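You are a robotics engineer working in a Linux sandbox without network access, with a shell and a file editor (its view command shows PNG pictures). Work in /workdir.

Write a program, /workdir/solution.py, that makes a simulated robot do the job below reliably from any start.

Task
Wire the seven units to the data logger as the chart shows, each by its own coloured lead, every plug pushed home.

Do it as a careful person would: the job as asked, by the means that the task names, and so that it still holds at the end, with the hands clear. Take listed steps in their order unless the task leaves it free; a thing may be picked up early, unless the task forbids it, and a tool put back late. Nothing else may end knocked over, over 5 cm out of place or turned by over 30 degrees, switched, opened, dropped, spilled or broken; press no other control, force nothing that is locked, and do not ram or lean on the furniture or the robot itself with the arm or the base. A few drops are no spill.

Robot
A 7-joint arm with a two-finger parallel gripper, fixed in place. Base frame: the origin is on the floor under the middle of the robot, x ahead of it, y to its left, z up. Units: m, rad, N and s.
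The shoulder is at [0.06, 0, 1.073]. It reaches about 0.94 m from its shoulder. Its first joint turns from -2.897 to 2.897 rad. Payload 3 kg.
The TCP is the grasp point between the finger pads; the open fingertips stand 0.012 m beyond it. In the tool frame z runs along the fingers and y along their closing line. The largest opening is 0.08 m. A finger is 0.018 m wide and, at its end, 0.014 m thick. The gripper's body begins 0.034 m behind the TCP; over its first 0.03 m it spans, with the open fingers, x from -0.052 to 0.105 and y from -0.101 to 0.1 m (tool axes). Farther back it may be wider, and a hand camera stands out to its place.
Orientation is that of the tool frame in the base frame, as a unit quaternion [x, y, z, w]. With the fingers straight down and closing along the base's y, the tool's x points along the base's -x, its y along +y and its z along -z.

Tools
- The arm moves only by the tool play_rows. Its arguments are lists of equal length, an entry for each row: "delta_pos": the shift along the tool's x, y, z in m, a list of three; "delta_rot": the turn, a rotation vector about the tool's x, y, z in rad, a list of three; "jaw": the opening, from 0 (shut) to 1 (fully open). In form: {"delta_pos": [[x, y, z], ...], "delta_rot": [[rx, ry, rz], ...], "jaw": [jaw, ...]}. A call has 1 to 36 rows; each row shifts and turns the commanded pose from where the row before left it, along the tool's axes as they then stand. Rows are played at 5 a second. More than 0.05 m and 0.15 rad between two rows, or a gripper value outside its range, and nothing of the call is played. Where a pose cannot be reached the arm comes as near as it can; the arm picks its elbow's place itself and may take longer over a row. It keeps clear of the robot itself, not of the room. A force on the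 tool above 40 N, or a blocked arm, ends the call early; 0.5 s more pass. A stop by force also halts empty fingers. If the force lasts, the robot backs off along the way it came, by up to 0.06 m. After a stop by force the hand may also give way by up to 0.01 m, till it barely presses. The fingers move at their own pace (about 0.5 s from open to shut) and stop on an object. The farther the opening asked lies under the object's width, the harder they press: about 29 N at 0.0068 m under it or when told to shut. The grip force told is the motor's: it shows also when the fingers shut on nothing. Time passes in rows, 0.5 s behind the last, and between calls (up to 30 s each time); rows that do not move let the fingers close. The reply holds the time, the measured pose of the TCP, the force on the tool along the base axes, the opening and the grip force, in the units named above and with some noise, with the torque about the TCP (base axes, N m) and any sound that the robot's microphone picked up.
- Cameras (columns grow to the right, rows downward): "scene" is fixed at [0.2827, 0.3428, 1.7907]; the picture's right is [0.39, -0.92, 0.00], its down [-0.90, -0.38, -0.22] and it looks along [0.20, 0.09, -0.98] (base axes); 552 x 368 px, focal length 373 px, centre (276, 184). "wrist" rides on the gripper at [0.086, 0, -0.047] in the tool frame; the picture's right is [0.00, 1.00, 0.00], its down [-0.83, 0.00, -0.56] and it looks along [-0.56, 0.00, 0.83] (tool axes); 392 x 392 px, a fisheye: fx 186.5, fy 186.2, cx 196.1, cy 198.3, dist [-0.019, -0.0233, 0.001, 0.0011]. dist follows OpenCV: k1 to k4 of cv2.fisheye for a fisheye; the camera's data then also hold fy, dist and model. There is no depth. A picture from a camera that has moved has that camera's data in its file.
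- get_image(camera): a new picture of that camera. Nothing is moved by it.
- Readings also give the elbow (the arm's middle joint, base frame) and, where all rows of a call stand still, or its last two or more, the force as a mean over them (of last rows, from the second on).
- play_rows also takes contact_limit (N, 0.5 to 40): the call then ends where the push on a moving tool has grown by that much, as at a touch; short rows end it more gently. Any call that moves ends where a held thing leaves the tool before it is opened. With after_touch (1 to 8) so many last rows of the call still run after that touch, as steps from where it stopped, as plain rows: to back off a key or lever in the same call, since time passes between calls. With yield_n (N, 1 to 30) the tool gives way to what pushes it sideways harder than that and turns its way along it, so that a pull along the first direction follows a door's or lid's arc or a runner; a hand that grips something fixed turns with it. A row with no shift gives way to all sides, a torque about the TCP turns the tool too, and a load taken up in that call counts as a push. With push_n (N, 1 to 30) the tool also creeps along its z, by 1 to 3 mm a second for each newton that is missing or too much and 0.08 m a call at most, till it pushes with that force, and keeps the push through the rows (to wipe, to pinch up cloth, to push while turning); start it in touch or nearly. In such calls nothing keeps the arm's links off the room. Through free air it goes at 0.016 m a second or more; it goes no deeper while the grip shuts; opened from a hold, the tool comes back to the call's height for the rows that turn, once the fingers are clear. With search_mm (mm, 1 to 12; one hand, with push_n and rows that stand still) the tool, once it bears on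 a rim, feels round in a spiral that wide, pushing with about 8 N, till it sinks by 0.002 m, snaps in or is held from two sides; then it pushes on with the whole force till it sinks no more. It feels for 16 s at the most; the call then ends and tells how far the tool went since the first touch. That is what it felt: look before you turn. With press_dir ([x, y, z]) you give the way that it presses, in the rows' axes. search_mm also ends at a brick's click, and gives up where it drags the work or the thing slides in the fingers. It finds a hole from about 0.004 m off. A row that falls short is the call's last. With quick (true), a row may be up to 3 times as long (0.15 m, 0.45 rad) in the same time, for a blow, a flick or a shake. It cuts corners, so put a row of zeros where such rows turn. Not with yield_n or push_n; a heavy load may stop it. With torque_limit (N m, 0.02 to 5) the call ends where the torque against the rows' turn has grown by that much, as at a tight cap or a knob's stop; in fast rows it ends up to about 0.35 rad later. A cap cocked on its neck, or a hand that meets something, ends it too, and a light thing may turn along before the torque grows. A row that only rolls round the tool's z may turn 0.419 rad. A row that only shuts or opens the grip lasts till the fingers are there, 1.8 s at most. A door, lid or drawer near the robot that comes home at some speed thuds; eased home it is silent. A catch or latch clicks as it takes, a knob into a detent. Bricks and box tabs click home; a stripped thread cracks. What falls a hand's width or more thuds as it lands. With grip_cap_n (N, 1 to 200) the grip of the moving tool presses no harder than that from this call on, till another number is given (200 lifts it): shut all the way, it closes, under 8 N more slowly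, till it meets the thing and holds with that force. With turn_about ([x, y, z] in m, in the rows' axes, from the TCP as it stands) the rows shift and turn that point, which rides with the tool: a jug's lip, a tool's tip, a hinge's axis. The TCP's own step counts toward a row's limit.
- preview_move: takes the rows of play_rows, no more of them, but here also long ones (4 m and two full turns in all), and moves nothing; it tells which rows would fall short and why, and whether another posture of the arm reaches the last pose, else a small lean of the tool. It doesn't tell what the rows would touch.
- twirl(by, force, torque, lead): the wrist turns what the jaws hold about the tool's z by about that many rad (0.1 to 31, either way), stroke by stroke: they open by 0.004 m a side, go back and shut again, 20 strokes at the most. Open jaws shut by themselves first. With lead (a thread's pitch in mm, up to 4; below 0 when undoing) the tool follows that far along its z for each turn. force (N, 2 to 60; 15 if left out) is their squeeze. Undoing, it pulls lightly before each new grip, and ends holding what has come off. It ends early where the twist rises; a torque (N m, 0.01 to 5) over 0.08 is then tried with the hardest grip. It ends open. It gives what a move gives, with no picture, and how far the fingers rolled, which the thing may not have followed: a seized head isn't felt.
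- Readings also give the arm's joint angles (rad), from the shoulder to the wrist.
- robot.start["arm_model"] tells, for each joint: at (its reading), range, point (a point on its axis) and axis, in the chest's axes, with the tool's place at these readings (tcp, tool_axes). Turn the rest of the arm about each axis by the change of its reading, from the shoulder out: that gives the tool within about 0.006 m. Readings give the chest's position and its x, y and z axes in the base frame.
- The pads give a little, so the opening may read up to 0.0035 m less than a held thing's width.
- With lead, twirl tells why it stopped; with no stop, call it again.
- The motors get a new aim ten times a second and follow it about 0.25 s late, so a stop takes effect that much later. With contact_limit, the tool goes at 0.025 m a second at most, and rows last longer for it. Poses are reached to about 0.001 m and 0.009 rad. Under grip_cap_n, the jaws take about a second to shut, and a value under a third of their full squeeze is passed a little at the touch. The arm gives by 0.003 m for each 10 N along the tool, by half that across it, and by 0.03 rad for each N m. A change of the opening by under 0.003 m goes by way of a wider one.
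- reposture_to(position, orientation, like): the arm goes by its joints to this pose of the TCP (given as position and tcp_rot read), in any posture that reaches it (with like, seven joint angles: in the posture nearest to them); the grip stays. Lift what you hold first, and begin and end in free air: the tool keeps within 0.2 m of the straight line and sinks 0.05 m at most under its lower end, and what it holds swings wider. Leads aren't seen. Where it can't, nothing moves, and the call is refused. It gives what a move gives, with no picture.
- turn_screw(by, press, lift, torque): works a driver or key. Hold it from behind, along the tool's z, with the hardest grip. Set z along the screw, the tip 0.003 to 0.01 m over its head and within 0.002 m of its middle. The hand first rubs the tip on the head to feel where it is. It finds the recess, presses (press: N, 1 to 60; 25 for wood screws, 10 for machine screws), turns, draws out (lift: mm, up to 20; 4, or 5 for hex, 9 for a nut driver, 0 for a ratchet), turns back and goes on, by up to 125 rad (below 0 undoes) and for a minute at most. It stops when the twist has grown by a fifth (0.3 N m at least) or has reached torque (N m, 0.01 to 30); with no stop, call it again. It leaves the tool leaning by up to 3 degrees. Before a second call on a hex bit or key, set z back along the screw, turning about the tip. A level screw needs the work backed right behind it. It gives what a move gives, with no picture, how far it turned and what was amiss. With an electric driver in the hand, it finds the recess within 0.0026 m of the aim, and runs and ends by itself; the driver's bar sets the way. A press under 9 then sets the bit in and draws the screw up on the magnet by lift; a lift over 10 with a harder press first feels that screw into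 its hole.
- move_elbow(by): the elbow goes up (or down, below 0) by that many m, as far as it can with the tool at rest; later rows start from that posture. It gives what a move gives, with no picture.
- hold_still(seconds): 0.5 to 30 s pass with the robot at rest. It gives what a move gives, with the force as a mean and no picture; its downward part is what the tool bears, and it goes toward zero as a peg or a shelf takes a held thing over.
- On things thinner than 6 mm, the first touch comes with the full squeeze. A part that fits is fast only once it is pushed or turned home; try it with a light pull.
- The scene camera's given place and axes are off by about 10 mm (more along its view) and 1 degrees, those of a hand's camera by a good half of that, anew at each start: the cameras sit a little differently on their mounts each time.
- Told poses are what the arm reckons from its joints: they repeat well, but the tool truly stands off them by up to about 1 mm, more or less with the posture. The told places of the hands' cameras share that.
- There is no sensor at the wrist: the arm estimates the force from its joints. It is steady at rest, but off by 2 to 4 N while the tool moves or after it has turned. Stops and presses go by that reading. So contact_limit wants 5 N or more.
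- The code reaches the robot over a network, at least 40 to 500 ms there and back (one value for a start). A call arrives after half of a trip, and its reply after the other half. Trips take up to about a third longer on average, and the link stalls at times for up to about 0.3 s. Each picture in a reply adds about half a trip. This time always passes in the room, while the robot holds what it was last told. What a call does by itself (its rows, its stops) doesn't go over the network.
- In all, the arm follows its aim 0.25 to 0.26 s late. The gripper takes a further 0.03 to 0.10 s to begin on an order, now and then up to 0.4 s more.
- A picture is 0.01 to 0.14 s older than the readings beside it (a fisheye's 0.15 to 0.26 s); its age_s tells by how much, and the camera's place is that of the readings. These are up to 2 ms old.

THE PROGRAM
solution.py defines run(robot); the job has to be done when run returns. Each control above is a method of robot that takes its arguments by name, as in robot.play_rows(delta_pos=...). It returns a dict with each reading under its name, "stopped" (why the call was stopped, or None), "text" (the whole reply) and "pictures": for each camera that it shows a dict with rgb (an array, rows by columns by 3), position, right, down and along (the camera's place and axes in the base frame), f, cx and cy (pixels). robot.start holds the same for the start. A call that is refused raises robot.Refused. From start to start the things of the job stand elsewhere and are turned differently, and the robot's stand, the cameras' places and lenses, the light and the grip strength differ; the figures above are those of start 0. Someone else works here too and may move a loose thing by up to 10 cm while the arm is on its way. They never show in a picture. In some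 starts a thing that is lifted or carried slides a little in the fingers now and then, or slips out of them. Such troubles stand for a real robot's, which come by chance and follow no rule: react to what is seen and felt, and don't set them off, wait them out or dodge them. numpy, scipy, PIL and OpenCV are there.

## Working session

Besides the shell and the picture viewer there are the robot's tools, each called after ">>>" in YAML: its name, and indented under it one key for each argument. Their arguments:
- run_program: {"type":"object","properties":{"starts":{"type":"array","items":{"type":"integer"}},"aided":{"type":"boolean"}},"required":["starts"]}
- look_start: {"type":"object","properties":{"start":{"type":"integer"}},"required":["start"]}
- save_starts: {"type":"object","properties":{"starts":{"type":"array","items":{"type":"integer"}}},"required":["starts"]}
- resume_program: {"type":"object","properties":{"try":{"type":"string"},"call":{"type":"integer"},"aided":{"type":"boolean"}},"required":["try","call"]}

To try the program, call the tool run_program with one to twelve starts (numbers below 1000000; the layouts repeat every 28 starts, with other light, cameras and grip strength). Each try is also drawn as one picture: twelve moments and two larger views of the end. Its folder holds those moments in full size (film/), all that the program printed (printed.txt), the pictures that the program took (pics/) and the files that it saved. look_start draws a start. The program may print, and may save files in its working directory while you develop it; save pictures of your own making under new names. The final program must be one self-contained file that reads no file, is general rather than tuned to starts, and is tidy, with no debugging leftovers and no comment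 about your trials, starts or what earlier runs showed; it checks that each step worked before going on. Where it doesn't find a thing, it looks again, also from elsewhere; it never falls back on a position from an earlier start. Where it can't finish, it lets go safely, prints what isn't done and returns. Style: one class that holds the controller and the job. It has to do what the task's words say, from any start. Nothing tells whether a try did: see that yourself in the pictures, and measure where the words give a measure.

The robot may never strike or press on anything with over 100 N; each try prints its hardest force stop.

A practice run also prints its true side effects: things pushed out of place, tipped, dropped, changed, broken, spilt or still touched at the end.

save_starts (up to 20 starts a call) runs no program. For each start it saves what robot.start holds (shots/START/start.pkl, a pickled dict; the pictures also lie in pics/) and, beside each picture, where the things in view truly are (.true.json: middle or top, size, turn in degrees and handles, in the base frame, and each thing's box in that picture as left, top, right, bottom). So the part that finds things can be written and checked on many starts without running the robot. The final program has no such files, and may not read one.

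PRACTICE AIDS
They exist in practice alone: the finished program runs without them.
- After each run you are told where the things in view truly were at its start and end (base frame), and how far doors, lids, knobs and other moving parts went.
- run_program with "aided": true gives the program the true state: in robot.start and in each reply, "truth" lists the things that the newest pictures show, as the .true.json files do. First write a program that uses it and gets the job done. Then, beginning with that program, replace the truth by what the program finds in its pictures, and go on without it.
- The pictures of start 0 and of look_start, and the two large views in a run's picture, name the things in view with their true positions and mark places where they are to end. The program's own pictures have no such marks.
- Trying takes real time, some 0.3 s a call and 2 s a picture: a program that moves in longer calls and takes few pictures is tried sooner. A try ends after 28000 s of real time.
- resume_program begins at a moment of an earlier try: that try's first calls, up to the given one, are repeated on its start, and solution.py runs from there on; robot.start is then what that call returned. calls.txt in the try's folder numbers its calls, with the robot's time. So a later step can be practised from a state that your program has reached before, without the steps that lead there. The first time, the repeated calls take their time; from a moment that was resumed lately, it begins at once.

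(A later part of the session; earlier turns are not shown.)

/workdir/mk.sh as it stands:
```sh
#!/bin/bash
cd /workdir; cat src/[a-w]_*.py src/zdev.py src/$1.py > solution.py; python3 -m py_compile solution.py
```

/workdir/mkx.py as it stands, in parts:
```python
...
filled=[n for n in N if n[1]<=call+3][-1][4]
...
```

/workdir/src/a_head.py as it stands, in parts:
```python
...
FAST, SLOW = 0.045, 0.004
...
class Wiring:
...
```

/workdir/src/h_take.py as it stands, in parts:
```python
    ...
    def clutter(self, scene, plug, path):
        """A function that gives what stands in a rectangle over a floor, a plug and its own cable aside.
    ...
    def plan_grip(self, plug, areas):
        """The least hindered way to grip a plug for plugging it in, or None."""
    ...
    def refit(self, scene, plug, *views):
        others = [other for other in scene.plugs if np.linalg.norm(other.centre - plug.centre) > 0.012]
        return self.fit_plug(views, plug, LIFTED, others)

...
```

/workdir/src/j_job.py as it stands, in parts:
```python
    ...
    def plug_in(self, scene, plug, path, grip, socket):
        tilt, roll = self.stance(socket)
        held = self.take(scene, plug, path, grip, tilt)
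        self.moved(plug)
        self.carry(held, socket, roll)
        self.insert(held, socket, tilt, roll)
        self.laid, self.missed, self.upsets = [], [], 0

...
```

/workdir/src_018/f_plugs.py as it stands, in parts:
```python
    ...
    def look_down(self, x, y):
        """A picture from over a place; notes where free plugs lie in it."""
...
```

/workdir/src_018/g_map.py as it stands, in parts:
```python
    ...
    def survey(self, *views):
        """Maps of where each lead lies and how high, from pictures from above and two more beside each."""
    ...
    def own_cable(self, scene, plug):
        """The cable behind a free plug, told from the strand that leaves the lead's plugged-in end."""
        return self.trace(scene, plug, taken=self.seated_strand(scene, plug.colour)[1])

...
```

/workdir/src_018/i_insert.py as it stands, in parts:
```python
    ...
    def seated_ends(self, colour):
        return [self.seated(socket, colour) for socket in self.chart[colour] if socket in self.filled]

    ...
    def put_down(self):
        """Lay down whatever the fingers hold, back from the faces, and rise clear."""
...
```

```bash
cd /workdir && cat src/h_take.py
```

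```text
    # ---------------------------------------------------------------- taking a plug

    def footprint(self, plug, back, front, margin):
        """A map of the cells under a plug, from so far behind its middle to so far before it."""
        half = LEADS[plug.colour].width / 2 + margin
        corners = plug.centre + np.array([[-half, -back, 0], [half, -back, 0], [half, front, 0], [-half, front, 0]]) @ plug.axes.T
        return cv2.fillConvexPoly(np.zeros(MAP_SHAPE, np.float32), np.int32(self.cells(corners) * 16), 1, shift=4)

    def clutter(self, scene, plug, path):
        """A function that gives what stands in a rectangle over a floor, a plug and its own cable aside.

        It gives five areas in mm²: of flat, low and high cables, of loose plugs and of fixed things.
        """
        top, loose, fixed = np.zeros((3, *MAP_SHAPE), np.float32)
        fixed[round(-MAP_CORNER[1] / 0.001) - 1:] = 1
        for other in scene.plugs:
            if other.colour != plug.colour or np.linalg.norm(other.centre - plug.centre) > 0.012:
                loose += self.footprint(other, BODY / 2 + 0.003, BODY / 2 + LEADS[other.colour].tip, 0.001)
        for socket, colour in self.filled.items():
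            fixed += self.footprint(self.seated(socket, colour), BODY / 2 + 0.022, BODY / 2, 0.003)
        own = self.footprint(plug, BODY / 2 + SLEEVE, BODY / 2 + 0.006, 0.005) * np.float32(plug.centre[2] + 0.018)
        for place, _ in path:
            cv2.circle(own, np.int32(self.cells(place)).tolist(), 5, place[2] + 0.014, -1)
        tip = self.footprint(plug, -BODY / 2, BODY / 2 + 0.02, 0.002) * (plug.centre[2] + 0.018)
        for colour, cover in scene.cover.items():
            ceiling = np.maximum(own * (colour == plug.colour), tip * (colour == "white"))
            lead = (cover > 0.45) & ((ceiling == 0) | (scene.height[colour] > ceiling))
            lead = cv2.morphologyEx(np.uint8(lead), cv2.MORPH_OPEN, np.ones((2, 2)))
            top = np.maximum(top, lead * np.maximum(scene.height[colour], 0.001))
            loose += cv2.morphologyEx(lead * (scene.height[colour] < 0.02), cv2.MORPH_OPEN,
                                      cv2.getStructuringElement(cv2.MORPH_ELLIPSE, (11, 11)))
        layers = np.dstack([top, 0.016 * (loose > 0), HOUSING_Z * (fixed > 0)]).astype(np.float32)

        def areas(centre, heading, across, along, floor=0.0, headroom=1.0):
            spots = centre + self.grid(np.arange(*across, 0.001), np.arange(*along, 0.001), 0.0) @ self.level(heading).T
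            cable, plugs, things = (self.pick(layers, self.cells(spots), cv2.INTER_NEAREST) - floor).T
            cable = cable * (cable < headroom)
            raised, high = np.clip((cable - 0.005) / 0.003, 0, 1), np.clip((cable - 0.016) / 0.006, 0, 1)
            return np.sum([(cable > 0) - raised, raised - high, high, plugs > 0, things > 0], (1, 2))

        return areas

    def hand_fits(self, place, heading, floor=0.0):
        """Whether the hand, with its fingers down on a floor, stays clear of the devices and their plugs."""
        sine, cosine = np.sin(heading), np.cos(heading)
        need = 0.004 + 0.1 * abs(sine) + max(0.022 * cosine, -0.11 * cosine)
        if floor < 0.008 and any(abs(socket.x - place[0] - 0.06 * np.sign(sine) * cosine) < 0.08 for socket in self.filled):
            need += 0.035 * abs(sine)
        return abs(heading) < 2.2 and -place[1] > need

    def rate_grip(self, areas, place, heading, width, skew, play, run=0.0, aside=0.0, floor=0.0):
        """What it costs to close the fingers on something over a floor.

        They may slide up to it by a run along its cable, or come in from aside and push high cables away.
        """
        gap, thin = (width + 0.022 * abs(np.tan(skew))) / 2 + play, width < 0.006
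        span = -gap - FINGER, gap + FINGER
        found = areas(place - run * self.forward(heading), heading + skew, span, (-0.01, 0.013), floor,
                      HEADROOM if aside else 1)
        cost = (2.5 if thin else 6) * skew ** 2 + 0.3 * (play < 0.004) + found @ (0, 1 / 12, 1 / 15, 1 / 3, 1 / 3)
        flat = found[0]
        if run:
            swept = areas(place, heading, span, (0.013 - run, 0.011))
            cost += 0.4 + 10 * run + swept @ (1 / 200, 1 / 25, 1 / 150, 1 / 80, 1 / 3)
            flat += swept[0]
        if aside:
            entry = areas(place, heading + skew, np.add(span, aside) + [-0.002, 0.002], (-0.017, 0.013), floor + HEADROOM - 0.005)
            cost += 0.5 + 20 * abs(aside) + entry @ (1 / 15, 1 / 15, 1 / 15, 1 / 3, 1 / 3)
        cost += flat / 8 if thin else min(flat / 20, 1)
        cost += sum(3 * (np.linalg.norm((place - spot)[:2]) < reach) for spot, reach in self.missed)
        return Grip(cost, place, heading + skew, width, 2 * gap, flat > 8 and not thin, run, aside, floor)

    def plan_grip(self, plug, areas):
        """The least hindered way to grip a plug for plugging it in, or None."""
        kind, heading, grips = LEADS[plug.colour], self.heading(plug.axes), []
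        for run, aside in [(run, 0) for run in (0, 0.02, 0.035, 0.05)] + [(0, aside) for aside in ASIDE]:
            ends = -BODY / 2 - run, BODY / 2 + kind.tip - run
            covered = areas(plug.centre, heading, (-kind.width / 2, kind.width / 2), ends, 0, HEADROOM if aside else 1)[1:3].sum()
            for skew, back, play, shift in product((0, -0.15, 0.15, -0.3, 0.3, -0.45, 0.45), (0.0025, 0, 0.006),
                                                   (0.005, 0.003), (0, -0.0015, 0.0015)):
                place = plug.centre + self.level(heading) @ [shift, -back, 0]
                entry = place - run * self.forward(heading) + aside * self.level(heading + skew)[:, 0]
                if self.hand_fits(place, heading + skew) and self.hand_fits(entry, heading + skew):
                    grip = self.rate_grip(areas, place, heading, kind.width, skew, play, run, aside)
                    extra = covered / 20 + 100 * abs(back - 0.0025) + 200 * abs(shift)
                    grips.append(grip._replace(cost=grip.cost + extra))
        return min(grips, key=lambda grip: grip.cost, default=None)

    def holds_on(self, plug, path, areas):
        """The least hindered hold at each place along a plug's cable and, where it is seen, on the plug itself."""
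        kind = LEADS[plug.colour]
        places = [(place, heading, 0.0045, BODY / 2 + SLEEVE + 0.004 * (i + 1), 0.5 + 0.04 * i)
                  for i, (place, heading) in enumerate(path)]
        if plug.match:
            places += [(plug.centre - back * plug.axes[:, 1], self.heading(plug.axes), size, back, extra)
                       for back, size, extra in ((0.003, kind.width, 0), (0.009, kind.width, 0), (0.014, kind.width, 0.3),
                                                 (0.026, 0.008, 0.5), (-0.013, kind.width, 1.5),
                                                 (-0.025, kind.mouth[0] - 0.001, 2))]
        for place, heading, size, back, extra in places:
            floor, holds = max(place[2] - 0.008, 0), []
            for skew, reverse in product(np.linspace(-0.75, 0.75, 7), (0, 1)):
                facing = (heading + np.pi * (1 + reverse)) % (2 * np.pi) - np.pi
                if self.hand_fits(place, facing + skew, floor) and place[1] > TABLE_FRONT and place[0] < TABLE_END:
                    high = areas(place, facing + skew, (-0.025, 0.025), (-0.01, 0.013), floor + HEADROOM)[:3].any()
                    for aside in [0] + ASIDE * bool(high):
                        if self.hand_fits(place + aside * self.level(facing + skew)[:, 0], facing + skew, floor):
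                            grip = self.rate_grip(areas, place, facing, size, skew, 0.0035, 0, aside, floor)
                            holds.append(Hold(grip.cost + extra + reverse, grip, back, heading))
            yield from sorted(holds, key=lambda hold: hold.cost)[:1]

    def slack_left(self, plug, hold, place):
        """How much cable there is to spare between the lead's plugged-in end and a hold brought to a place."""
        return min([0.4 - max(hold.back, 0.2 * (plug.match == 0)) - np.hypot(place[0] - twin.centre[0], place[1])
                    for twin in self.seated_ends(plug.colour)], default=1)

    def unrest(self, plug, spot):
        """What it costs to bring a plug to a spot: far off, hardly off at all, or where it was laid before."""
        away = np.linalg.norm((spot - plug.centre)[:2])
        return 12 * away + 60 * max(0.04 - away, 0) + sum(30 * max(0.06 - np.linalg.norm(spot - before), 0) for before in self.laid)

    def plan_lift(self, plug, hold, areas):
        """The cost of lifting a plug to a place with room for the fingers, and that place."""
        def cost(spot):
            place = spot - hold.back * AHEAD
            retreat = (hold.grip.place - place) @ self.forward(hold.pointing)
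            return (areas(spot, 0, (-0.033, 0.033), (-0.025, 0.03)) @ [1 / 150, 1 / 50, 1 / 60, 1 / 30, 1 / 30]
                    + areas(place, 0, (-0.022, 0.022), (-0.012, 0.012)) @ [0, 1 / 100, 1 / 100, 1 / 30, 1 / 30]
                    + 100 * max(-self.slack_left(plug, hold, place), retreat - 0.06, 0) + self.unrest(plug, spot))

        behind = areas(hold.grip.place, hold.pointing, (-0.018, 0.018), (-0.035, -0.009), hold.grip.floor)
        spots = self.grid(np.clip(plug.centre[0] + np.arange(-0.11, 0.115, 0.01), -0.5, 0.32),
                          np.arange(-0.2, -0.075, 0.01), 0.0)
        spot = min(spots.reshape(-1, 3), key=cost)
        return behind @ (0, 0.01, 0.01, 0.017, 0.017) + 0.5 * cost(spot), spot

    def plan_drag(self, plug, hold, areas):
        """The cost of dragging a plug by its cable to a place with room for the fingers, and where the hand goes."""
        start, kind, drags = hold.grip.place * [1, 1, 0], LEADS[plug.colour], []
        for far, veer in product((0.04, 0.055, 0.07, 0.09, 0.11), np.linspace(-1.2, 1.2, 9)):
            goal = start - far * self.forward(hold.pointing + veer)
            line = (plug.centre - goal) * [1, 1, 0]
            heading, pulled = np.arctan2(-line[0], line[1]), np.linalg.norm(line) - hold.back
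            spot = goal + hold.back * self.forward(heading)
            fits = self.hand_fits(goal, hold.grip.heading) and goal[1] > TABLE_FRONT and goal[0] < TABLE_END
            if fits and pulled > 0.02:
                after = self.rate_grip(areas, spot, heading, kind.width, 0, 0.005).cost + 5 * (not self.hand_fits(spot, heading))
                snagged = areas(spot, heading, (-0.01, 0.01), (-0.02, pulled - 0.014)) @ (0.01, 0.01, 0.003, 0.005, 0.005)
                swept = areas(goal, hold.pointing + veer, (-0.018, 0.018), (-0.012, far - 0.01), hold.grip.floor)
                drags.append((1 + 0.4 * min(after, 10) + snagged + swept @ (0.003, 0.012, 0.02, 0.003, 0.3) + 0.4 * veer ** 2
                              + 100 * max(-self.slack_left(plug, hold, goal), 0) + 0.5 * self.unrest(plug, spot), goal))
        return min(drags, key=lambda drag: drag[0], default=(np.inf, None))

    def plan_draw(self, plug, path, areas):
        """The least hindered way to free a plug, as a hold and a goal, or None.

        A cable that is lifted far behind its plug takes a lasting kink, so there it is only dragged.
        """
        best = None
        for hold in sorted(self.holds_on(plug, path, areas), key=lambda hold: hold.cost):
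            if best is None or hold.cost + 0.3 < best[0].cost:
                cost, goal = (self.plan_lift if hold.back < LIFT_REACH else self.plan_drag)(plug, hold, areas)
                if hold.cost + cost < (best[0].cost if best else np.inf):
                    best = hold._replace(cost=hold.cost + cost), goal
        return best

    def lower(self, place, aside, opening):
        """Lower the open fingers gently, coming in from aside; gives by how much something stopped them short."""
        self.move((place + aside + 0.055 * UP, None, FAST), jaw=opening)
        self.move((place + aside + 0.016 * UP, None, 0.012), *[(place + 0.016 * UP, None, 0.007)] * bool(aside.any()))
        if self.move((place, None, SLOW), contact_limit=6):
            return 0.0
        short = self.place[2] - place[2]
        self.move((np.r_[place[:2], self.place[2] + 0.001], None, SLOW))
        return short

    def refit(self, scene, plug, *views):
        others = [other for other in scene.plugs if np.linalg.norm(other.centre - plug.centre) > 0.012]
        return self.fit_plug(views, plug, LIFTED, others)

    def look_again(self, scene, plug, grip, tilt):
        """The plug as it is seen from close over a grip."""
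        self.travel(np.r_[grip.place[:2], 0.08], self.hand(grip.heading, tilt), jaw=0.06, rest=2)
        near = self.look()
        found = self.refit(scene, plug, scene.views[0], near)
        self.note("near", near, plug, found)
        if found.match < plug.match - 0.35 or np.linalg.norm((found.centre - plug.centre)[:2]) > 0.008:
            raise self.Failed(f"the {plug.colour} plug no longer lies where it did")
        return found

    @staticmethod
    def stoop(plug, path):
        """By how much a plug's middle is raised and its nose dips, going by the height of its cable."""
        kind, behind = LEADS[plug.colour], BODY / 2 + SLEEVE + 0.004
        rise = path[0][0][2] - kind.height / 2 if path else 0.0
        rise *= rise > 0.004
        slope = min(rise / (behind + BODY / 2), (rise + 0.0035) / (behind + BODY / 2 + kind.tip + 0.003))
        raised = max(plug.centre[2] - kind.height / 2 - 0.0015, rise - behind * slope)
        return raised, np.arcsin(np.clip((rise - raised) / behind, 0, 0.5))

    def take(self, scene, plug, path, grip, tilt):
        """Grip a plug; gives its pose in the tool's axes."""
        kind, (raised, dip) = LEADS[plug.colour], self.stoop(plug, path)
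        self.missed.append((grip.place, 0.005))
        found = self.look_again(scene, plug, grip, max(tilt - dip, 0.03))
        place = np.r_[(grip.place + found.centre - plug.centre)[:2], GRIP_Z + max(raised, 0.0035 * grip.shallow)]
        run = grip.run * self.forward(self.heading(found.axes))
        aside = grip.aside * self.level(grip.heading)[:, 0]
        if self.lower(place - run, aside, grip.opening) > (0.002 if grip.shallow else 0.0055):
            raise self.Failed(f"something lies in the way of the fingers at the {plug.colour} plug")
        if grip.run and not self.move((self.place + run, None, SLOW), contact_limit=8):
            self.move((np.r_[(place - run)[:2], self.place[2]], None, SLOW))
            raise self.Failed(f"the fingers could not slide up to the {plug.colour} plug")
        self.move(jaw=0, rest=1)
        if self.reply["width"] > kind.width + 0.001 and not grip.shallow:
            self.move(jaw=grip.opening, rest=1)
            self.move((place + 0.004 * UP, None, SLOW))
            self.move(jaw=0, rest=1)
        if self.askew(kind) and self.hand_fits(place + 0.045 * AHEAD, grip.heading):
            self.grip_rolled(kind, np.r_[place[:2], 0.01 + raised], grip.heading)
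        centre = (np.r_[found.centre[:2], kind.height / 2 + raised] - self.place) @ self.turn
        upright, askew = self.holds(kind.width), self.askew(kind)
        if (grip.run or grip.aside) and (upright or askew):
            self.move((self.place + (0.003 if grip.run else 0.012) * UP - run + aside, None, 0.008))
        if not upright:
            why = f"the fingers closed to {self.reply['width']:.4f} m on the {plug.colour} plug"
            if askew:
                self.missed.pop()
                self.upsets += 1
                kink = self.plan_unkink(scene, plug, path) if self.upsets % 3 == 1 else None
                self.unkink(kink) if kink else self.turn_over(plug, grip.heading)
            raise self.Failed(why)
        self.missed.pop()
        axes = Rotation.from_euler("xz", [-dip, grip.heading]).as_matrix()
        return Plug(plug.colour, centre * [1, 0, 1], self.turn.T @ axes, 1)

    def askew(self, kind):
        """Whether the fingers hold an angular plug across its narrow side or across its edges."""
        across_edges = kind.width + 0.001 < self.reply["width"] < np.hypot(kind.width, kind.height)
        return not kind.round and (self.holds(kind.height) or across_edges)

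    def grip_rolled(self, kind, centre, heading):
        """Close on a plug that rests on an edge with the hand rolled to either side, and set it flat."""
        place, axes, square = self.place, self.turn, self.hand(heading, 0.1)
        self.move(jaw=0.023, rest=1)
        for roll in (0.3, -0.3):
            rolled = Rotation.from_rotvec(roll * self.forward(heading)).as_matrix() @ square
            self.move((centre - 0.013 * rolled[:, 2], rolled, SLOW))
            self.move((centre - 0.008 * rolled[:, 2], None, 0.001), contact_limit=6)
            self.move(jaw=0, rest=1)
            self.note("rolled", roll)
            if self.holds(kind.width):
                self.move((centre + (kind.height / 2 + 0.001) * UP, square, SLOW))
                self.move(jaw=kind.width + 0.002, rest=1)
                break
            self.move(jaw=0.023, rest=1)
        self.move((place, axes, SLOW))
        self.move(jaw=0, rest=1)

    def plan_unkink(self, scene, plug, path):
        """A grip on the sharpest bend in a plug's cable that the fingers can get at, or None."""
        areas, best = self.clutter(scene, plug, path), (0.55, None)
        for (before, first), (middle, _), (after, last) in zip(path[:40], path[3:], path[6:]):
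            place, heading = (before + 2 * middle + after) / 4, ((first + last + np.pi) / 2) % np.pi - np.pi / 2
            if abs(last - first) > best[0] and self.hand_fits(place, heading) and place[1] > TABLE_FRONT:
                grip = self.rate_grip(areas, place, heading, 0.014, 0, 0.004, floor=max(place[2] - 0.01, 0))
                best = (abs(last - first), grip) if grip.cost < 3 else best
        return best[1]

    def unkink(self, grip):
        """Let go of a plug, and squeeze straight the bend in its cable that keeps it from lying flat."""
        self.note("unkink", grip)
        self.let_go(0.023)
        self.travel(np.r_[grip.place[:2], 0.08], self.hand(grip.heading, 0.05))
        if self.lower(np.r_[grip.place[:2], grip.floor + PINCH_Z], np.zeros(3), grip.opening) < 0.004:
            self.move(jaw=0, rest=2)
        self.let_go(grip.opening)

    def turn_over(self, plug, heading):
        """Tip a plug that stands on its narrow side on to its broad side."""
        here, square = self.place, self.hand(heading, 0.1)
        spot = np.r_[here[0], min(here[1], -0.11 - 0.05 * abs(np.sin(heading))), CARRY_Z]
        for side in (1, -1) if self.upsets % 2 else (-1, 1):
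            axes = Rotation.from_rotvec(0.85 * side * self.forward(heading)).as_matrix() @ square
            if self.reaches(spot, axes):
                break
        self.move((here + 0.025 * UP, None, 0.012), (spot, square, 0.02), (spot, axes, 0.02))
        self.move(jaw=0.04, rest=3)
        self.move((spot + 0.04 * UP, axes, 0.02), (spot + 0.04 * UP, square, 0.02))
        self.moved(plug, spot)

    def moved(self, plug, *places):
        """Note that a plug has left its place, and where it is to be sought now."""
        self.lying = [plug._replace(centre=place) for place in places] + [
            other for other in self.lying if np.linalg.norm(other.centre - plug.centre) > 0.012]

    def holds(self, size):
        return abs(self.reply["width"] - (size - 0.0008)) < 0.001

    def let_go(self, opening=0.013):
        """Open a little and rise clear."""
        self.move(jaw=max(self.reply["width"] + 0.005, opening, self.jaw * 0.08), rest=2)
        away = -self.turn[:, 2] / -self.turn[2, 2]
        self.move((self.place + 0.012 * away - 0.003 * AHEAD, None, 0.013),
                  (self.place + max(0.09 - self.place[2], 0.012) * away - 0.003 * AHEAD, None, 0.025))

    def cable_offset(self, colour, grip):
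        """How far a cable runs beside a grip, as seen from close by."""
        self.travel(np.r_[grip.place[:2], 0.08 + 0.7 * grip.floor], self.hand(grip.heading, 0.05), jaw=0.06, rest=2)
        view, across = self.look(), np.arange(-0.007, 0.0072, 0.0005)
        spots = grip.place + self.grid(across, np.arange(-0.003, 0.0035, 0.001), 0.0) @ self.level(grip.heading).T
        shown = self.pick(self.lead_masks(view)[colour], self.project(view, spots)).mean(0)
        if shown.max() < 0.25:
            raise self.Failed(f"the {colour} cable no longer lies where it did")
        return self.level(grip.heading)[:, 0] * (shown @ across) / shown.sum()

    def pinch(self, scene, plug, hold):
        """Take a hold on a plug or on its cable, and come off the table with it."""
        grip = hold.grip
        self.missed.append((grip.place, 0.012))
        if hold.back < 0.027:
            shift = self.look_again(scene, plug, grip, 0.05).centre - plug.centre
        else:
            shift = self.cable_offset(plug.colour, grip)
        place = np.r_[(grip.place + shift)[:2], grip.floor + PINCH_Z + 0.004 * grip.shallow]
        aside = grip.aside * self.level(grip.heading)[:, 0]
        if self.lower(place, aside, grip.opening) > 0.004:
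            raise self.Failed(f"something lies in the way of the fingers at the {plug.colour} lead")
        self.move(jaw=0, rest=1)
        if not max(0.0015, grip.width - 0.007) < self.reply["width"] < grip.width + 0.003:
            raise self.Failed(f"the fingers closed to {self.reply['width']:.4f} m on the {plug.colour} lead")
        self.missed.pop()
        self.move((self.place + aside + 0.004 * UP, None, 0.007))

    def lift(self, plug, hold, goal):
        """Lift a plug out of the clutter and lay it down at a goal, pointing at the faces."""
        pointing = (hold.pointing + np.pi) % (2 * np.pi) - np.pi
        heading = np.clip(hold.grip.heading - pointing, -2.1, 2.1)
        trail = self.forward(pointing + heading - hold.grip.heading)
        back = self.place + 0.014 * UP - (0.03 + max(plug.centre[1] + 0.01, 0)) * (hold.back > 0) * self.forward(pointing)
        back[1] = min(back[1], self.place[1])
        down = np.r_[(goal - hold.back * trail)[:2], PINCH_Z + np.interp(hold.back, (0.035, 0.05), (0.007, 0.015))]
        while not self.hand_fits(down, heading):
            down[1] -= 0.01
        high = 0.06 + max(0.5 * abs(hold.back), 2 * hold.grip.floor)
        self.moved(plug, down + hold.back * trail)
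        if not self.move((back, None, 0.012), (np.r_[back[:2], high], None, 0.02),
                         (np.r_[(down + (0.01 + hold.back / 2) * trail)[:2], high], self.hand(heading, 0.05), 0.02),
                         (down + 0.012 * UP + 0.008 * trail, None, 0.012)):
            raise self.Failed(f"the {plug.colour} lead caught on its way")
        self.move((down, None, SLOW), contact_limit=6)

    def drag(self, plug, hold, goal):
        """Pull a plug along the table by its cable, the fingers just over what lies there."""
        line, here = (plug.centre - goal) * [1, 1, 0], self.place
        self.moved(plug, goal + hold.back * line / np.linalg.norm(line))
        if not self.move((here + 0.012 * UP, None, 0.006), (goal + (here[2] + 0.012) * UP, None, 0.008)):
            raise self.Failed(f"the {plug.colour} lead caught on its way")

    def draw_out(self, scene, plug, hold, goal):
        """Bring a plug to where the fingers have room."""
        self.note("draw", scene, plug, hold, goal)
        self.pinch(scene, plug, hold)
        (self.lift if hold.back < LIFT_REACH else self.drag)(plug, hold, goal)
        self.laid.append(self.lying[0].centre * [1, 1, 0])
        # A cable may spring up between the fingers; they open wide so as not to take it along.
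        self.let_go(np.interp(hold.back, (0.035, 0.05), (0.013, 0.05)))
        self.note("freed")
```

```bash
cd /workdir && cat src/i_insert.py src/j_job.py src/zdev.py src/x2.py src/y1.py brief.sh
```

```text
    # ---------------------------------------------------------------- plugging in

    @staticmethod
    def seated(socket, colour):
        return Plug(colour, np.array([socket.x, -BODY / 2, SOCKET_Z]), np.eye(3), 1)

    def seated_ends(self, colour):
        return [self.seated(socket, colour) for socket in self.chart[colour] if socket in self.filled]

    def stance(self, socket):
        """The hand's tilt, and the roll of a round plug, with which the arm reaches a socket."""
        stances = [(TILT, 0), (0.34, 0)] + [(0.34, roll) for roll in (-0.12, -0.22, -0.32) if socket.kind.round]
        for tilt, roll in stances:
            axes = Rotation.from_rotvec(roll * AHEAD).as_matrix() @ self.hand(0, tilt)
            if self.reaches([socket.x, -0.002, SOCKET_Z + 0.01], axes):
                break
        return tilt, roll

    @staticmethod
    def carrying(held, centre, roll):
        """The tool's pose that puts the held plug at a place, pointing at the faces."""
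        axes = Rotation.from_rotvec(roll * AHEAD).as_matrix() @ held.axes.T
        return centre - axes @ held.centre, axes

    def carry(self, held, socket, roll):
        """Bring the held plug close before a socket."""
        here = self.place
        home, axes = self.carrying(held, self.seated(socket, held.colour).centre, roll)
        goal = home - (socket.kind.tip + 0.007) * AHEAD
        self.move((np.r_[here[:2], 0.04], None, 0.015), (np.r_[here[0], min(here[1], -0.07), CARRY_Z], None, 0.025),
                  (np.r_[goal[0], -0.07, CARRY_Z], axes, 0.03), (np.r_[goal[:2], CARRY_Z], None, 0.02),
                  (goal, None, 0.012), rest=2)
        if self.reply["stopped"] or not self.holds(socket.kind.width):
            raise self.Failed(f"the {held.colour} plug slipped or caught on its way")

    def push(self, depth, limit):
        """Push straight ahead, up to a depth or a force."""
        self.move((np.r_[self.place[0], depth, self.place[2]], None, 0.001), contact_limit=limit)

    def regrip(self, socket, depth, tilt, roll):
        """Grip a plug that stands in a socket, its middle at this depth, anew and square."""
        turn = Rotation.from_rotvec(roll * AHEAD).as_matrix()
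        place = np.array([socket.x, depth, SOCKET_Z]) + turn @ [0, -0.003, 0.009]
        self.move(jaw=socket.kind.width + 0.006, rest=2)
        self.move((place, turn @ self.hand(0, tilt), SLOW), contact_limit=8)
        self.move(jaw=0, rest=1)
        if not self.holds(socket.kind.width):
            raise self.Failed(f"the fingers found no plug in {socket.name}")

    def insert(self, held, socket, tilt, roll):
        """Put the held plug into the socket before it and push it home."""
        self.note("in hand", self.look(), held, socket)
        home, axes = self.carrying(held, self.seated(socket, held.colour).centre, roll)
        tip, heard = socket.kind.tip, len(self.sounds)

        def snapped():
            return "snap" in self.sounds[heard:]

        self.move((home - (tip + 0.003) * AHEAD, axes, 0.004))
        self.push(home[1] + 0.003, 10)
        self.note("entry", home, snapped())
        if not snapped() and self.measured_place()[1] < home[1] - tip + 0.0035:
            self.move((home - (tip + 0.001) * AHEAD, axes, 0.004))
            self.move(rest=2, push_n=15, search_mm=4, press_dir=(AHEAD @ self.turn).tolist())
            self.aim = self.measured()
            self.note("search", home, snapped())
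            astray = np.linalg.norm((self.place - home)[::2]) > 0.006
            if not snapped() and (astray or self.place[1] < home[1] - tip + 0.003):
                self.move((np.r_[self.place[0], home[1] - tip - 0.012, self.place[2]], None, SLOW))
                raise self.Failed(f"the {held.colour} plug did not find the mouth of {socket.name}")
        if not snapped():
            self.move((self.place - 0.001 * AHEAD, None, 0.002))
            self.push(home[1] + 0.008, 24)
            self.note("press", home, snapped())
        if not snapped():
            self.move((self.place - 0.001 * AHEAD, None, 0.002))
            self.regrip(socket, min(self.place[1] - home[1], 0) - BODY / 2, tilt, roll)
            self.push(self.place[1] + 0.015, 28)
            self.note("regrip", home, snapped())
        if not snapped():
            self.move((self.place - 0.025 * AHEAD, None, 0.003))
            raise self.Failed(f"the {held.colour} plug did not go home in {socket.name}")
        self.move((self.place - 0.0005 * AHEAD, None, 0.002))
        self.let_go()
        self.filled[socket] = held.colour

    def press_home(self, socket, depth):
        """Push home a plug that stands out of its socket, its middle at this depth."""
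        tilt, roll = self.stance(socket)
        turn = Rotation.from_rotvec(roll * AHEAD).as_matrix()
        above = np.array([socket.x, depth, SOCKET_Z]) + turn @ [0, -0.008, 0.032]
        self.travel(above, turn @ self.hand(0, tilt), jaw=socket.kind.width + 0.006)
        self.regrip(socket, depth, tilt, roll)
        self.push(self.place[1] - depth - BODY / 2 + 0.006, 24)
        self.note("regrip", np.array([socket.x, -0.017, 0.049]), "snap" in self.sounds)
        self.move((self.place - 0.0005 * AHEAD, None, 0.002))
        self.let_go()

    def put_down(self):
        """Lay down whatever the fingers hold, back from the faces, and rise clear."""
        if self.jaw == 0 and self.reply["width"] > 0.002 and self.place[2] > 0.028:
            here = self.place
            things = [plug.centre for plug in self.lying] + [[socket.x, -0.1, 0] for socket in self.filled]
            spots = self.grid(np.clip(here[0] + np.arange(-0.06, 0.065, 0.01), -0.5, 0.32), min(here[1], -0.11), 0.0)
            spot = max(spots, key=lambda spot: min([np.linalg.norm(spot - thing) for thing in things] + [0.06])
                       - 0.2 * abs(spot[0] - here[0]))
            self.move((np.r_[here[:2], CARRY_Z], None, 0.015), (spot + CARRY_Z * UP, self.hand(), 0.02),
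                      (spot + 0.035 * UP, None, 0.012))
            self.move((spot + (GRIP_Z + 0.004) * UP, None, SLOW), contact_limit=6)
        self.let_go()

    # ---------------------------------------------------------------- the job

    def open_ends(self, colour):
        return sorted((socket for socket in self.chart[colour] if socket not in self.filled), key=lambda end: end.x)

    def course(self, colour):
        """Points along the V in which a lead will come to lie."""
        left, right = sorted(socket.x for socket in self.chart[colour])
        depth = 0.045 + np.sqrt(0.22 ** 2 - min(right - left, 0.4) ** 2 / 4)
        corners = np.array([[left, 0], [left, -0.048], [(left + right) / 2, -depth], [right, -0.048], [right, 0]])
        return np.vstack([np.linspace(a, b, 30) for a, b in zip(corners, corners[1:])])

    def plan_order(self, scene):
        """The order of the leads in which each is least hindered by those before it and those after it."""
        harm = dict.fromkeys(permutations(LEADS, 2), 0.0)
        for plug in scene.plugs:
            beside = self.footprint(plug, 0.014, 0.02, 0.018)
            cable = self.stroke([plug.centre] + [place for place, _ in self.trace(scene, plug)], 1)
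            for other, cover in scene.cover.items():
                if other != plug.colour:
                    harm[plug.colour, other] += min((cover * beside).sum() / 300, 0.6) + (cover * cable).sum() / 10
                    gap = np.linalg.norm(self.course(other) - plug.centre[:2], axis=1).min()
                    harm[other, plug.colour] += np.interp(gap, (0.015, 0.035, 0.07), (1, 0.3, 0))
        order = min(permutations(LEADS), key=lambda order: sum(harm[pair] for pair in combinations(order, 2)))
        self.note("order", order, {pair: harm[pair] for pair in combinations(order, 2) if harm[pair] > 0.2})
        return order

    def socket_for(self, plug, twins):
        """The open socket that suits a plug best, and what it costs to cross its twin or to shut that in."""
        def bother(socket):
            other = [end for end in self.chart[plug.colour] if end != socket][0]
            return sum(3 * ((twin.centre[0] - plug.centre[0]) * (other.x - socket.x) < 0)
                       + 6 * (abs(twin.centre[0] - socket.x) < 0.04 and twin.centre[1] > -0.075) for twin in twins)

        socket = min(self.open_ends(plug.colour), key=lambda socket: bother(socket) - abs(socket.x - plug.centre[0]))
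        return socket, bother(socket)

    def choices(self, scene, plug, path, twins=()):
        """The ways to go on with a free plug, each with its cost: to plug it in, or to draw it out first."""
        socket, bother = self.socket_for(plug, twins)
        areas = self.clutter(scene, plug, path)
        grip = self.plan_grip(plug, areas) if plug.match else None
        draw = self.plan_draw(plug, path, areas) if not grip or grip.cost + bother + len(self.missed) > 2.5 else None
        self.note("plan", scene, plug, grip, draw and draw[0], socket)
        merit = 10 * abs(socket.x - plug.centre[0]) * (not bother) - 10 * max(0.8 - plug.match, 0)
        if grip:
            yield grip.cost + bother + len(self.missed) - merit, partial(self.plug_in, scene, plug, path, grip, socket)
        if draw:
            yield draw[0].cost + 2 + 1.5 * len(self.laid) - merit, partial(self.draw_out, scene, plug, *draw)

    def plug_in(self, scene, plug, path, grip, socket):
        tilt, roll = self.stance(socket)
        held = self.take(scene, plug, path, grip, tilt)
        self.moved(plug)
        self.carry(held, socket, roll)
        self.insert(held, socket, tilt, roll)
        self.laid, self.missed, self.upsets = [], [], 0

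    def advance(self, colour):
        """One attempt to put a free plug of the lead into one of its open sockets, or to free a plug for that."""
        view, choices = self.seek(colour), []
        if view:
            scene = self.survey(view)
            plugs = [self.refit(scene, plug, *scene.views) for plug in scene.plugs if plug.colour == colour]
            self.note("refit", scene, *plugs)
            for plug in plugs:
                path, twins = self.own_cable(scene, plug), [twin for twin in plugs if twin is not plug]
                if plug.match > 0.45 and plug.centre[2] < 0.017:
                    choices += self.choices(scene, plug, path, twins)
                elif plug.match > 0.3 and len(path) > 10:
                    choices += self.choices(scene, plug._replace(match=0), path)
        if not choices:
            scene = self.survey_table()
            for plug, path in self.loose_ends(scene, colour):
                choices += self.choices(scene, plug, path)
        if not choices:
            raise self.Failed(f"no hold was found on the {colour} lead")
        min(choices, key=lambda choice: choice[0])[1]()

    def sight_plugs(self):
        """Each socket that is to hold a plug, with that plug as it is seen."""
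        seen = {}
        for x in SEAT_STATIONS:
            near = [socket for socket in self.filled if min(SEAT_STATIONS, key=lambda at: abs(at - socket.x)) == x]
            view = self.hover([x, -0.06, 0.18], 0.1) if near else None
            for socket in near:
                home = self.seated(socket, self.filled[socket])
                face = self.grid(socket.x + np.linspace(-0.04, 0.04, 5), 0.0, [0, SOCKET_Z, HOUSING_Z])
                view.ignored = self.shape(view, [face]) * (1 - self.outline(view, [home]))
                seen[socket] = self.fit_plug([view], home, [0.0005, 0.004, 0.001, 0.02, 0, 0])
                self.note("seat", view, socket, seen[socket])
        return seen

    def inspect(self):
        """Look at the plugs in their sockets: push home those that stand out, strike off those that are gone."""
        self.sounds = []
        for socket, plug in self.sight_plugs().items():
            try:
                if plug.match < 0.3:
                    raise self.Failed(f"the {plug.colour} plug has come out of {socket.name}")
                if plug.centre[1] < -BODY / 2 - 0.0024:
                    self.press_home(socket, plug.centre[1])
            except self.Failed as why:
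                print(why)
                self.put_down()
                del self.filled[socket]
                self.lying.append(plug._replace(centre=plug.centre - 0.06 * AHEAD))

    def wire(self, order):
        """Plug in lead after lead; one that keeps failing waits until the others have had their turn."""
        tries, last, inspected = Counter(), None, False
        while True:
            waiting = [colour for colour in order if self.open_ends(colour) and tries[colour] < TRIES]
            if inspected and not waiting:
                return
            inspected = not waiting or "pop" in self.sounds
            if inspected:
                self.inspect()
                continue
            colour = min(waiting, key=lambda colour: tries[colour] // 8)
            if colour != last:
                self.laid, self.missed, last = [], [], colour
            tries[colour] += 1
            try:
                self.advance(colour)
            except self.Failed as why:
                print(why)
                self.put_down()

    def work(self):
        try:
            self.find_devices()
            self.read_chart()
            scene = self.survey_table()
            self.feel_table(scene)
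            self.note("found")
            self.wire(self.plan_order(scene))
        except (self.Failed, self.robot.Refused) as why:
            print(why)
            self.put_down()
        self.move((np.r_[self.place[:2], max(self.place[2], 0.2)], None, FAST), jaw=0.08, rest=1)
        if not self.chart:
            print("Not done: no unit is wired.")
        for colour in self.chart:
            for socket in self.open_ends(colour):
                print(f"Not done: the {colour} lead is not plugged into {socket.name}.")


import pickle, time, traceback, copy
np.set_printoptions(suppress=True, linewidth=200)
mm=lambda p: (np.asarray(p)*1000).round(1).tolist()
class Rec:
    def __init__(s, robot):
        s.r = robot; s.start = robot.start; s.Refused = robot.Refused; s.log = [('start', {}, robot.start)]; s.notes=[]
    def __getattr__(s, name):
        def call(**kw):
            r = getattr(s.r, name)(**kw); s.log.append((name, kw, r))
            if r.get('stopped') and name == 'play_rows' and 'contact_limit' not in kw: print(f'   [{len(s.log)-1}] t={r["time_s"]} stop:', r['stopped'][:80], r['wrist_force'])
            if name=='play_rows' and ('heard: pop' in r['text'] or 'thud' in r['text']): print(f'   [{len(s.log)-1}] HEARD',[l for l in r['text'].splitlines() if l.startswith('heard')])
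            return r
        return call
    def save(s): pickle.dump(s.log, open('log.pkl', 'wb')); pickle.dump(s.notes, open('notes.pkl', 'wb'))
class Dev(Wiring):
    def look(s,camera='wrist'):
        v=super().look(camera); v.n=len(s.robot.log)-1; v.pose=(s.place,s.turn); return v
    def true(s,colour):
        out=[]
        for t in s.reply.get('truth',[]):
            if t['name']==colour+' plug':
                y=np.radians(t['yaw']+90);h=np.array([np.cos(y),np.sin(y),0])@s.axes
                out.append((mm((np.array(t['centre'])-s.origin)@s.axes),round(np.degrees(np.arctan2(-h[0],h[1]))),t.get('tilt')))
        return out
    def note(s,what,*a):
        n=len(s.robot.log)-1; F=(np.array(s.reply['wrist_force'])@s.axes).round(1).tolist(); t=f'[{n}] t={s.reply["time_s"]:.0f}'
        plain=lambda x: (x.n if hasattr(x,'n') else [v.n for v in x.views]) if isinstance(x,SimpleNamespace) else tuple(plain(y) for y in x) if isinstance(x,tuple) else x
        s.robot.notes.append((what,n,[plain(x) for x in a],(s.place,s.turn),[(k.name,c) for k,c in s.filled.items()]))
        G=lambda g,p: None if g is None else f"c{g.cost:.1f} h{np.degrees(g.heading):.0f} d{np.linalg.norm((g.place-p.centre)[:2])*1000:.0f}"+' sh'*bool(g.shallow)+f' RUN{g.run*1000:.0f}'*bool(g.run)+f' AS{g.aside*1000:.0f}'*bool(g.aside)+f' fl{g.floor*1000:.0f}'*bool(g.floor>0.001)
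        H=lambda h,p: None if h is None else f'{h.cost:.1f} b{h.back*1000:.0f} ('+G(h.grip,p)+')'
        if what=='touch': print('     touch',mm(a[0]),mm(a[1]),F,s.origin[2].round(4),s.reply['position'][2])
        if what=='found':
            pickle.dump((s.origin,s.axes,s.mount),open('cal.pkl','wb')); print('frame',s.origin.round(4),'mount',mm(s.mount))
        if what=='order': print('order',a[0],{k:round(float(v),1) for k,v in a[1].items()})
        if what=='plan':
            v,p,g,h,k=a; print(t,f'{p.colour}->{k.name} at',mm(p.centre[:2]),round(np.degrees(s.heading(p.axes))),'m%.2f'%p.match,'grip',G(g,p),'hold',H(h,p))
        if what=='refit':
            for q in a[1:]:
                if q.match<0.6 or q.centre[2]>0.011: print('   REFIT',q.colour,mm(q.centre),'m%.2f'%q.match)
        if what=='draw':
            v,p,h,goal=a; print('   DRAW',t,p.colour,mm(p.centre[:2]),H(h,p),'to',mm(goal[:2]))
        if what=='near':
            v,p,q=a; print('     near',mm((q.centre-p.centre)@p.axes),'pitch %.0f'%np.degrees(np.arcsin(q.axes[2,1])),'m%.2f'%q.match)
        if what=='rolled': print('   ROLLED',t,a[0],s.reply['width'])
        if what=='unkink': print('   UNKINK',t,mm(a[0].place),'c%.1f'%a[0].cost)
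        if what=='freed':
            up=[x for c in LEADS if s.open_ends(c) for x in s.true(c) if x[0][2]>15 and x[0][1]<-20]
            if up: print('   HOOKED?',t,up)
        if what=='in hand':
            v,h,k=a; c=s.place+s.turn@h.centre
            print('     hand',k.name,'tilt %.0f'%np.degrees(np.arcsin(s.turn[1,2])),'w',s.reply['width'],[(np.round(np.array(x[0])-c*1000,1).tolist(),x[2]) for x in s.true(h.colour) if np.linalg.norm(np.array(x[0])-c*1000)<20])
        if what in('entry','search','press','regrip'):
            print('    ',what,mm(s.measured_place()-a[0]),'snap' if a[1] else '',F)
        if what=='seat':
            v,k,q=a; print('     seat',k.name,mm(q.centre-[k.x,-BODY/2,SOCKET_Z]),'m%.2f'%q.match)
def run(robot):
    import contextlib, sys
    rec=Rec(robot); w=Dev(rec)
    with open('dev.txt','w',buffering=1) as f, contextlib.redirect_stdout(f):
        try: w.work()
        except Exception: traceback.print_exc(file=sys.stdout)
        finally: rec.save()
    L=open('dev.txt').read().splitlines()
    print('FILLED',len(w.filled),'draws',sum('DRAW' in l for l in L),'pops',sum('HEARD' in l for l in L),'notes',sum(l[:1] not in ' [' for l in L)-2,'Traceback'*any('Traceback' in l for l in L))
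def experiment(w):
    w.filled[w.chart['blue'][1]]='blue'
    w.seated_ends=lambda colour: [] if colour=='blue' else Wiring.seated_ends(w,colour)
    view=w.look_down(-0.33,-0.2); scene=w.survey(view)
    plug=min([w.refit(scene,p,*scene.views) for p in scene.plugs if p.colour=='blue'],key=lambda p:p.centre[0])
    path=w.own_cable(scene,plug); grip=w.plan_grip(plug,w.clutter(scene,plug,path))
    k=w.plan_unkink(scene,plug,path); print('kink',k)
    try: w.plug_in(scene,plug,path,grip,w.chart['blue'][0])
    except w.Failed as why: print(why); w.put_down()
    print('FILLED',len(w.filled))
#!/bin/bash
# brief.sh RUN : only the unusual lines
f=runs/$1/dev.txt; [ -f $f ] || f=runs/$1/printed.txt
grep -v "^     seat \|^     near\|^     entry\|^     hand\|press .*snap\|grip c0\.[0-9]\|it sank and bears" $f | cut -c1-170 | awk '{k=$0; if (k!=p) print; p=k}'
```

```bash
cd /workdir && cat mkx.py && cat > src/y2.py <<'EOF'
def experiment(w):
    w.filled[w.chart['blue'][1]]='blue'
    w.seated_ends=lambda colour: [] if colour=='blue' else Wiring.seated_ends(w,colour)
    view=w.look_down(-0.33,-0.2); scene=w.survey(view)
    plug=min([w.refit(scene,p,*scene.views) for p in scene.plugs if p.colour=='blue'],key=lambda p:p.centre[0])
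    path=w.own_cable(scene,plug); grip=w.plan_grip(plug,w.clutter(scene,plug,path))
    mv=w.move
    def move(*legs,**kw):
        if len(legs)==1 and not kw and np.allclose(np.array(legs[0][0])-w.place,[0,0,0.004],atol=0.0015) and legs[0][2]==SLOW and not getattr(w,'skipped',0):
            w.skipped=1; print('skipped regrip',w.reply['width']); return True
        return mv(*legs,**kw)
    w.move=move
    try: w.plug_in(scene,plug,path,grip,w.chart['blue'][0])
    except w.Failed as why: print(why); w.put_down()
    print('FILLED',len(w.filled))
EOF
python3 mkx.py 018_start40 405 y2
```

```text
# mkx.py RUN call exp : build a resumable experiment
import sys,pickle,numpy as np,subprocess
run,call,exp=sys.argv[1],int(sys.argv[2]),sys.argv[3]
cal=[np.asarray(a).tolist() for a in pickle.load(open(f'runs/{run}/cal.pkl','rb'))]
N=pickle.load(open(f'runs/{run}/notes.pkl','rb'))
filled=[n for n in N if n[1]<=call+3][-1][4]
last=N[-1][4]
open('src/xx.py','w').write(f'''
CAL={cal}; FILLED={filled}; LAST={last}
def run(robot):
    import contextlib, sys
    rec=Rec(robot); w=Dev(rec)
    w.origin,w.axes,w.mount=map(np.array,CAL); w.jaw=min(robot.start['width']/0.08,1)
    by={{s.name:s for s in UNITS+PORTS}}; w.filled={{by[n]:c for n,c in FILLED}}
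    w.chart={{}}; ports={{c:by[n] for n,c in LAST if n.startswith('port')}}
    for c,u in zip(LEADS,UNITS): w.chart[c]=(u,ports.get(c) or [p for p in PORTS if p.kind==u.kind and p not in ports.values()][0])
    with open('dev.txt','w',buffering=1) as f, contextlib.redirect_stdout(f):
        try: w.note('found'); experiment(w)
        except Exception: traceback.print_exc(file=sys.stdout)
        finally: rec.save()
    print(open('dev.txt').read()[-5000:])
'''+open(f'src/{exp}.py').read())
subprocess.run(['./mk.sh','xx'])
```

>>> resume_program:
  try: "018_start40"
  call: 405
  aided: true

```text
start 40: the program ran to its end; ended at 639 s after 41 calls; force stops 0; side effects: none; picture: runs/029_start40/film.png
truly, at the start (base frame, m): red lead middle [0.41, 0.437, 0.743]; red plug middle [0.455, 0.568, 0.746], turned -29.0 degrees; red plug middle [0.497, 0.544, 0.746], turned -29.0 degrees; green lead middle [0.357, 0.507, 0.743]; green plug middle [0.353, 0.642, 0.746], turned -8.0 degrees; green plug middle [0.401, 0.635, 0.746], turned -8.0 degrees; yellow lead middle [0.512, 0.281, 0.743]; yellow plug middle [0.586, 0.397, 0.746], turned -43.0 degrees; yellow plug middle [0.621, 0.364, 0.746], turned -43.0 degrees; blue lead middle [0.478, 0.368, 0.743]; blue plug middle [0.521, 0.498, 0.747], turned -28.0 degrees; blue plug middle [0.563, 0.476, 0.747], turned -28.0 degrees; white lead middle [0.579, 0.172, 0.743]; white plug middle [0.715, 0.166, 0.746], turned -79.0 degrees; white plug middle [0.707, 0.213, 0.746], turned -78.0 degrees; purple lead middle [0.583, 0.226, 0.744]
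truly, at the end (base frame, m): red lead middle [0.441, 0.505, 0.763]; red plug middle [0.391, 0.695, 0.78], turned -44.0 degrees; red plug middle [0.629, 0.457, 0.78], turned -46.0 degrees; green lead middle [0.437, 0.476, 0.757]; green plug middle [0.442, 0.64, 0.78], turned -44.0 degrees; green plug middle [0.6, 0.482, 0.78], turned -45.0 degrees; yellow lead middle [0.507, 0.414, 0.761]; yellow plug middle [0.497, 0.589, 0.78], turned -45.0 degrees; yellow plug middle [0.683, 0.403, 0.78], turned -45.0 degrees; blue lead middle [0.485, 0.421, 0.749]; blue plug middle [0.549, 0.536, 0.781], turned -47.0 degrees; blue plug middle [0.544, 0.522, 0.747], turned -49.0 degrees; white lead middle [0.677, 0.222, 0.759]; white plug middle [0.814, 0.269, 0.78], turned -45.0 degrees; white plug middle [0.735, 0.348, 0.78], turned -45.0 degrees; purple lead middle [0.703, 0.21, 0.759]
frame [0.6901 0.4109 0.7399] mount [2.5, -5.7, -0.9, -5.7, -3.2, -3.8]
     near [0.6, -0.3, 1.2] pitch 5 m0.84
skipped regrip 0.0263
   ROLLED [22] t=595 0.3 0.0196
   ROLLED [26] t=601 -0.3 0.0152
     hand CAMERA tilt 14 w 0.0154 [([0.0, 8.0, 2.1], 84)]
     entry [-0.5, -10.8, 1.3]  [-0.4, -1.3, 0.4]
     search [-1.2, -8.1, 1.8]  [0.2, -6.9, 0.5]
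     press [-1.1, -4.5, 1.4] snap [-1.5, -5.0, -1.9]
FILLED 14
```

```bash
cd /workdir && ./mk.sh x2
```

```text
(no output)
```

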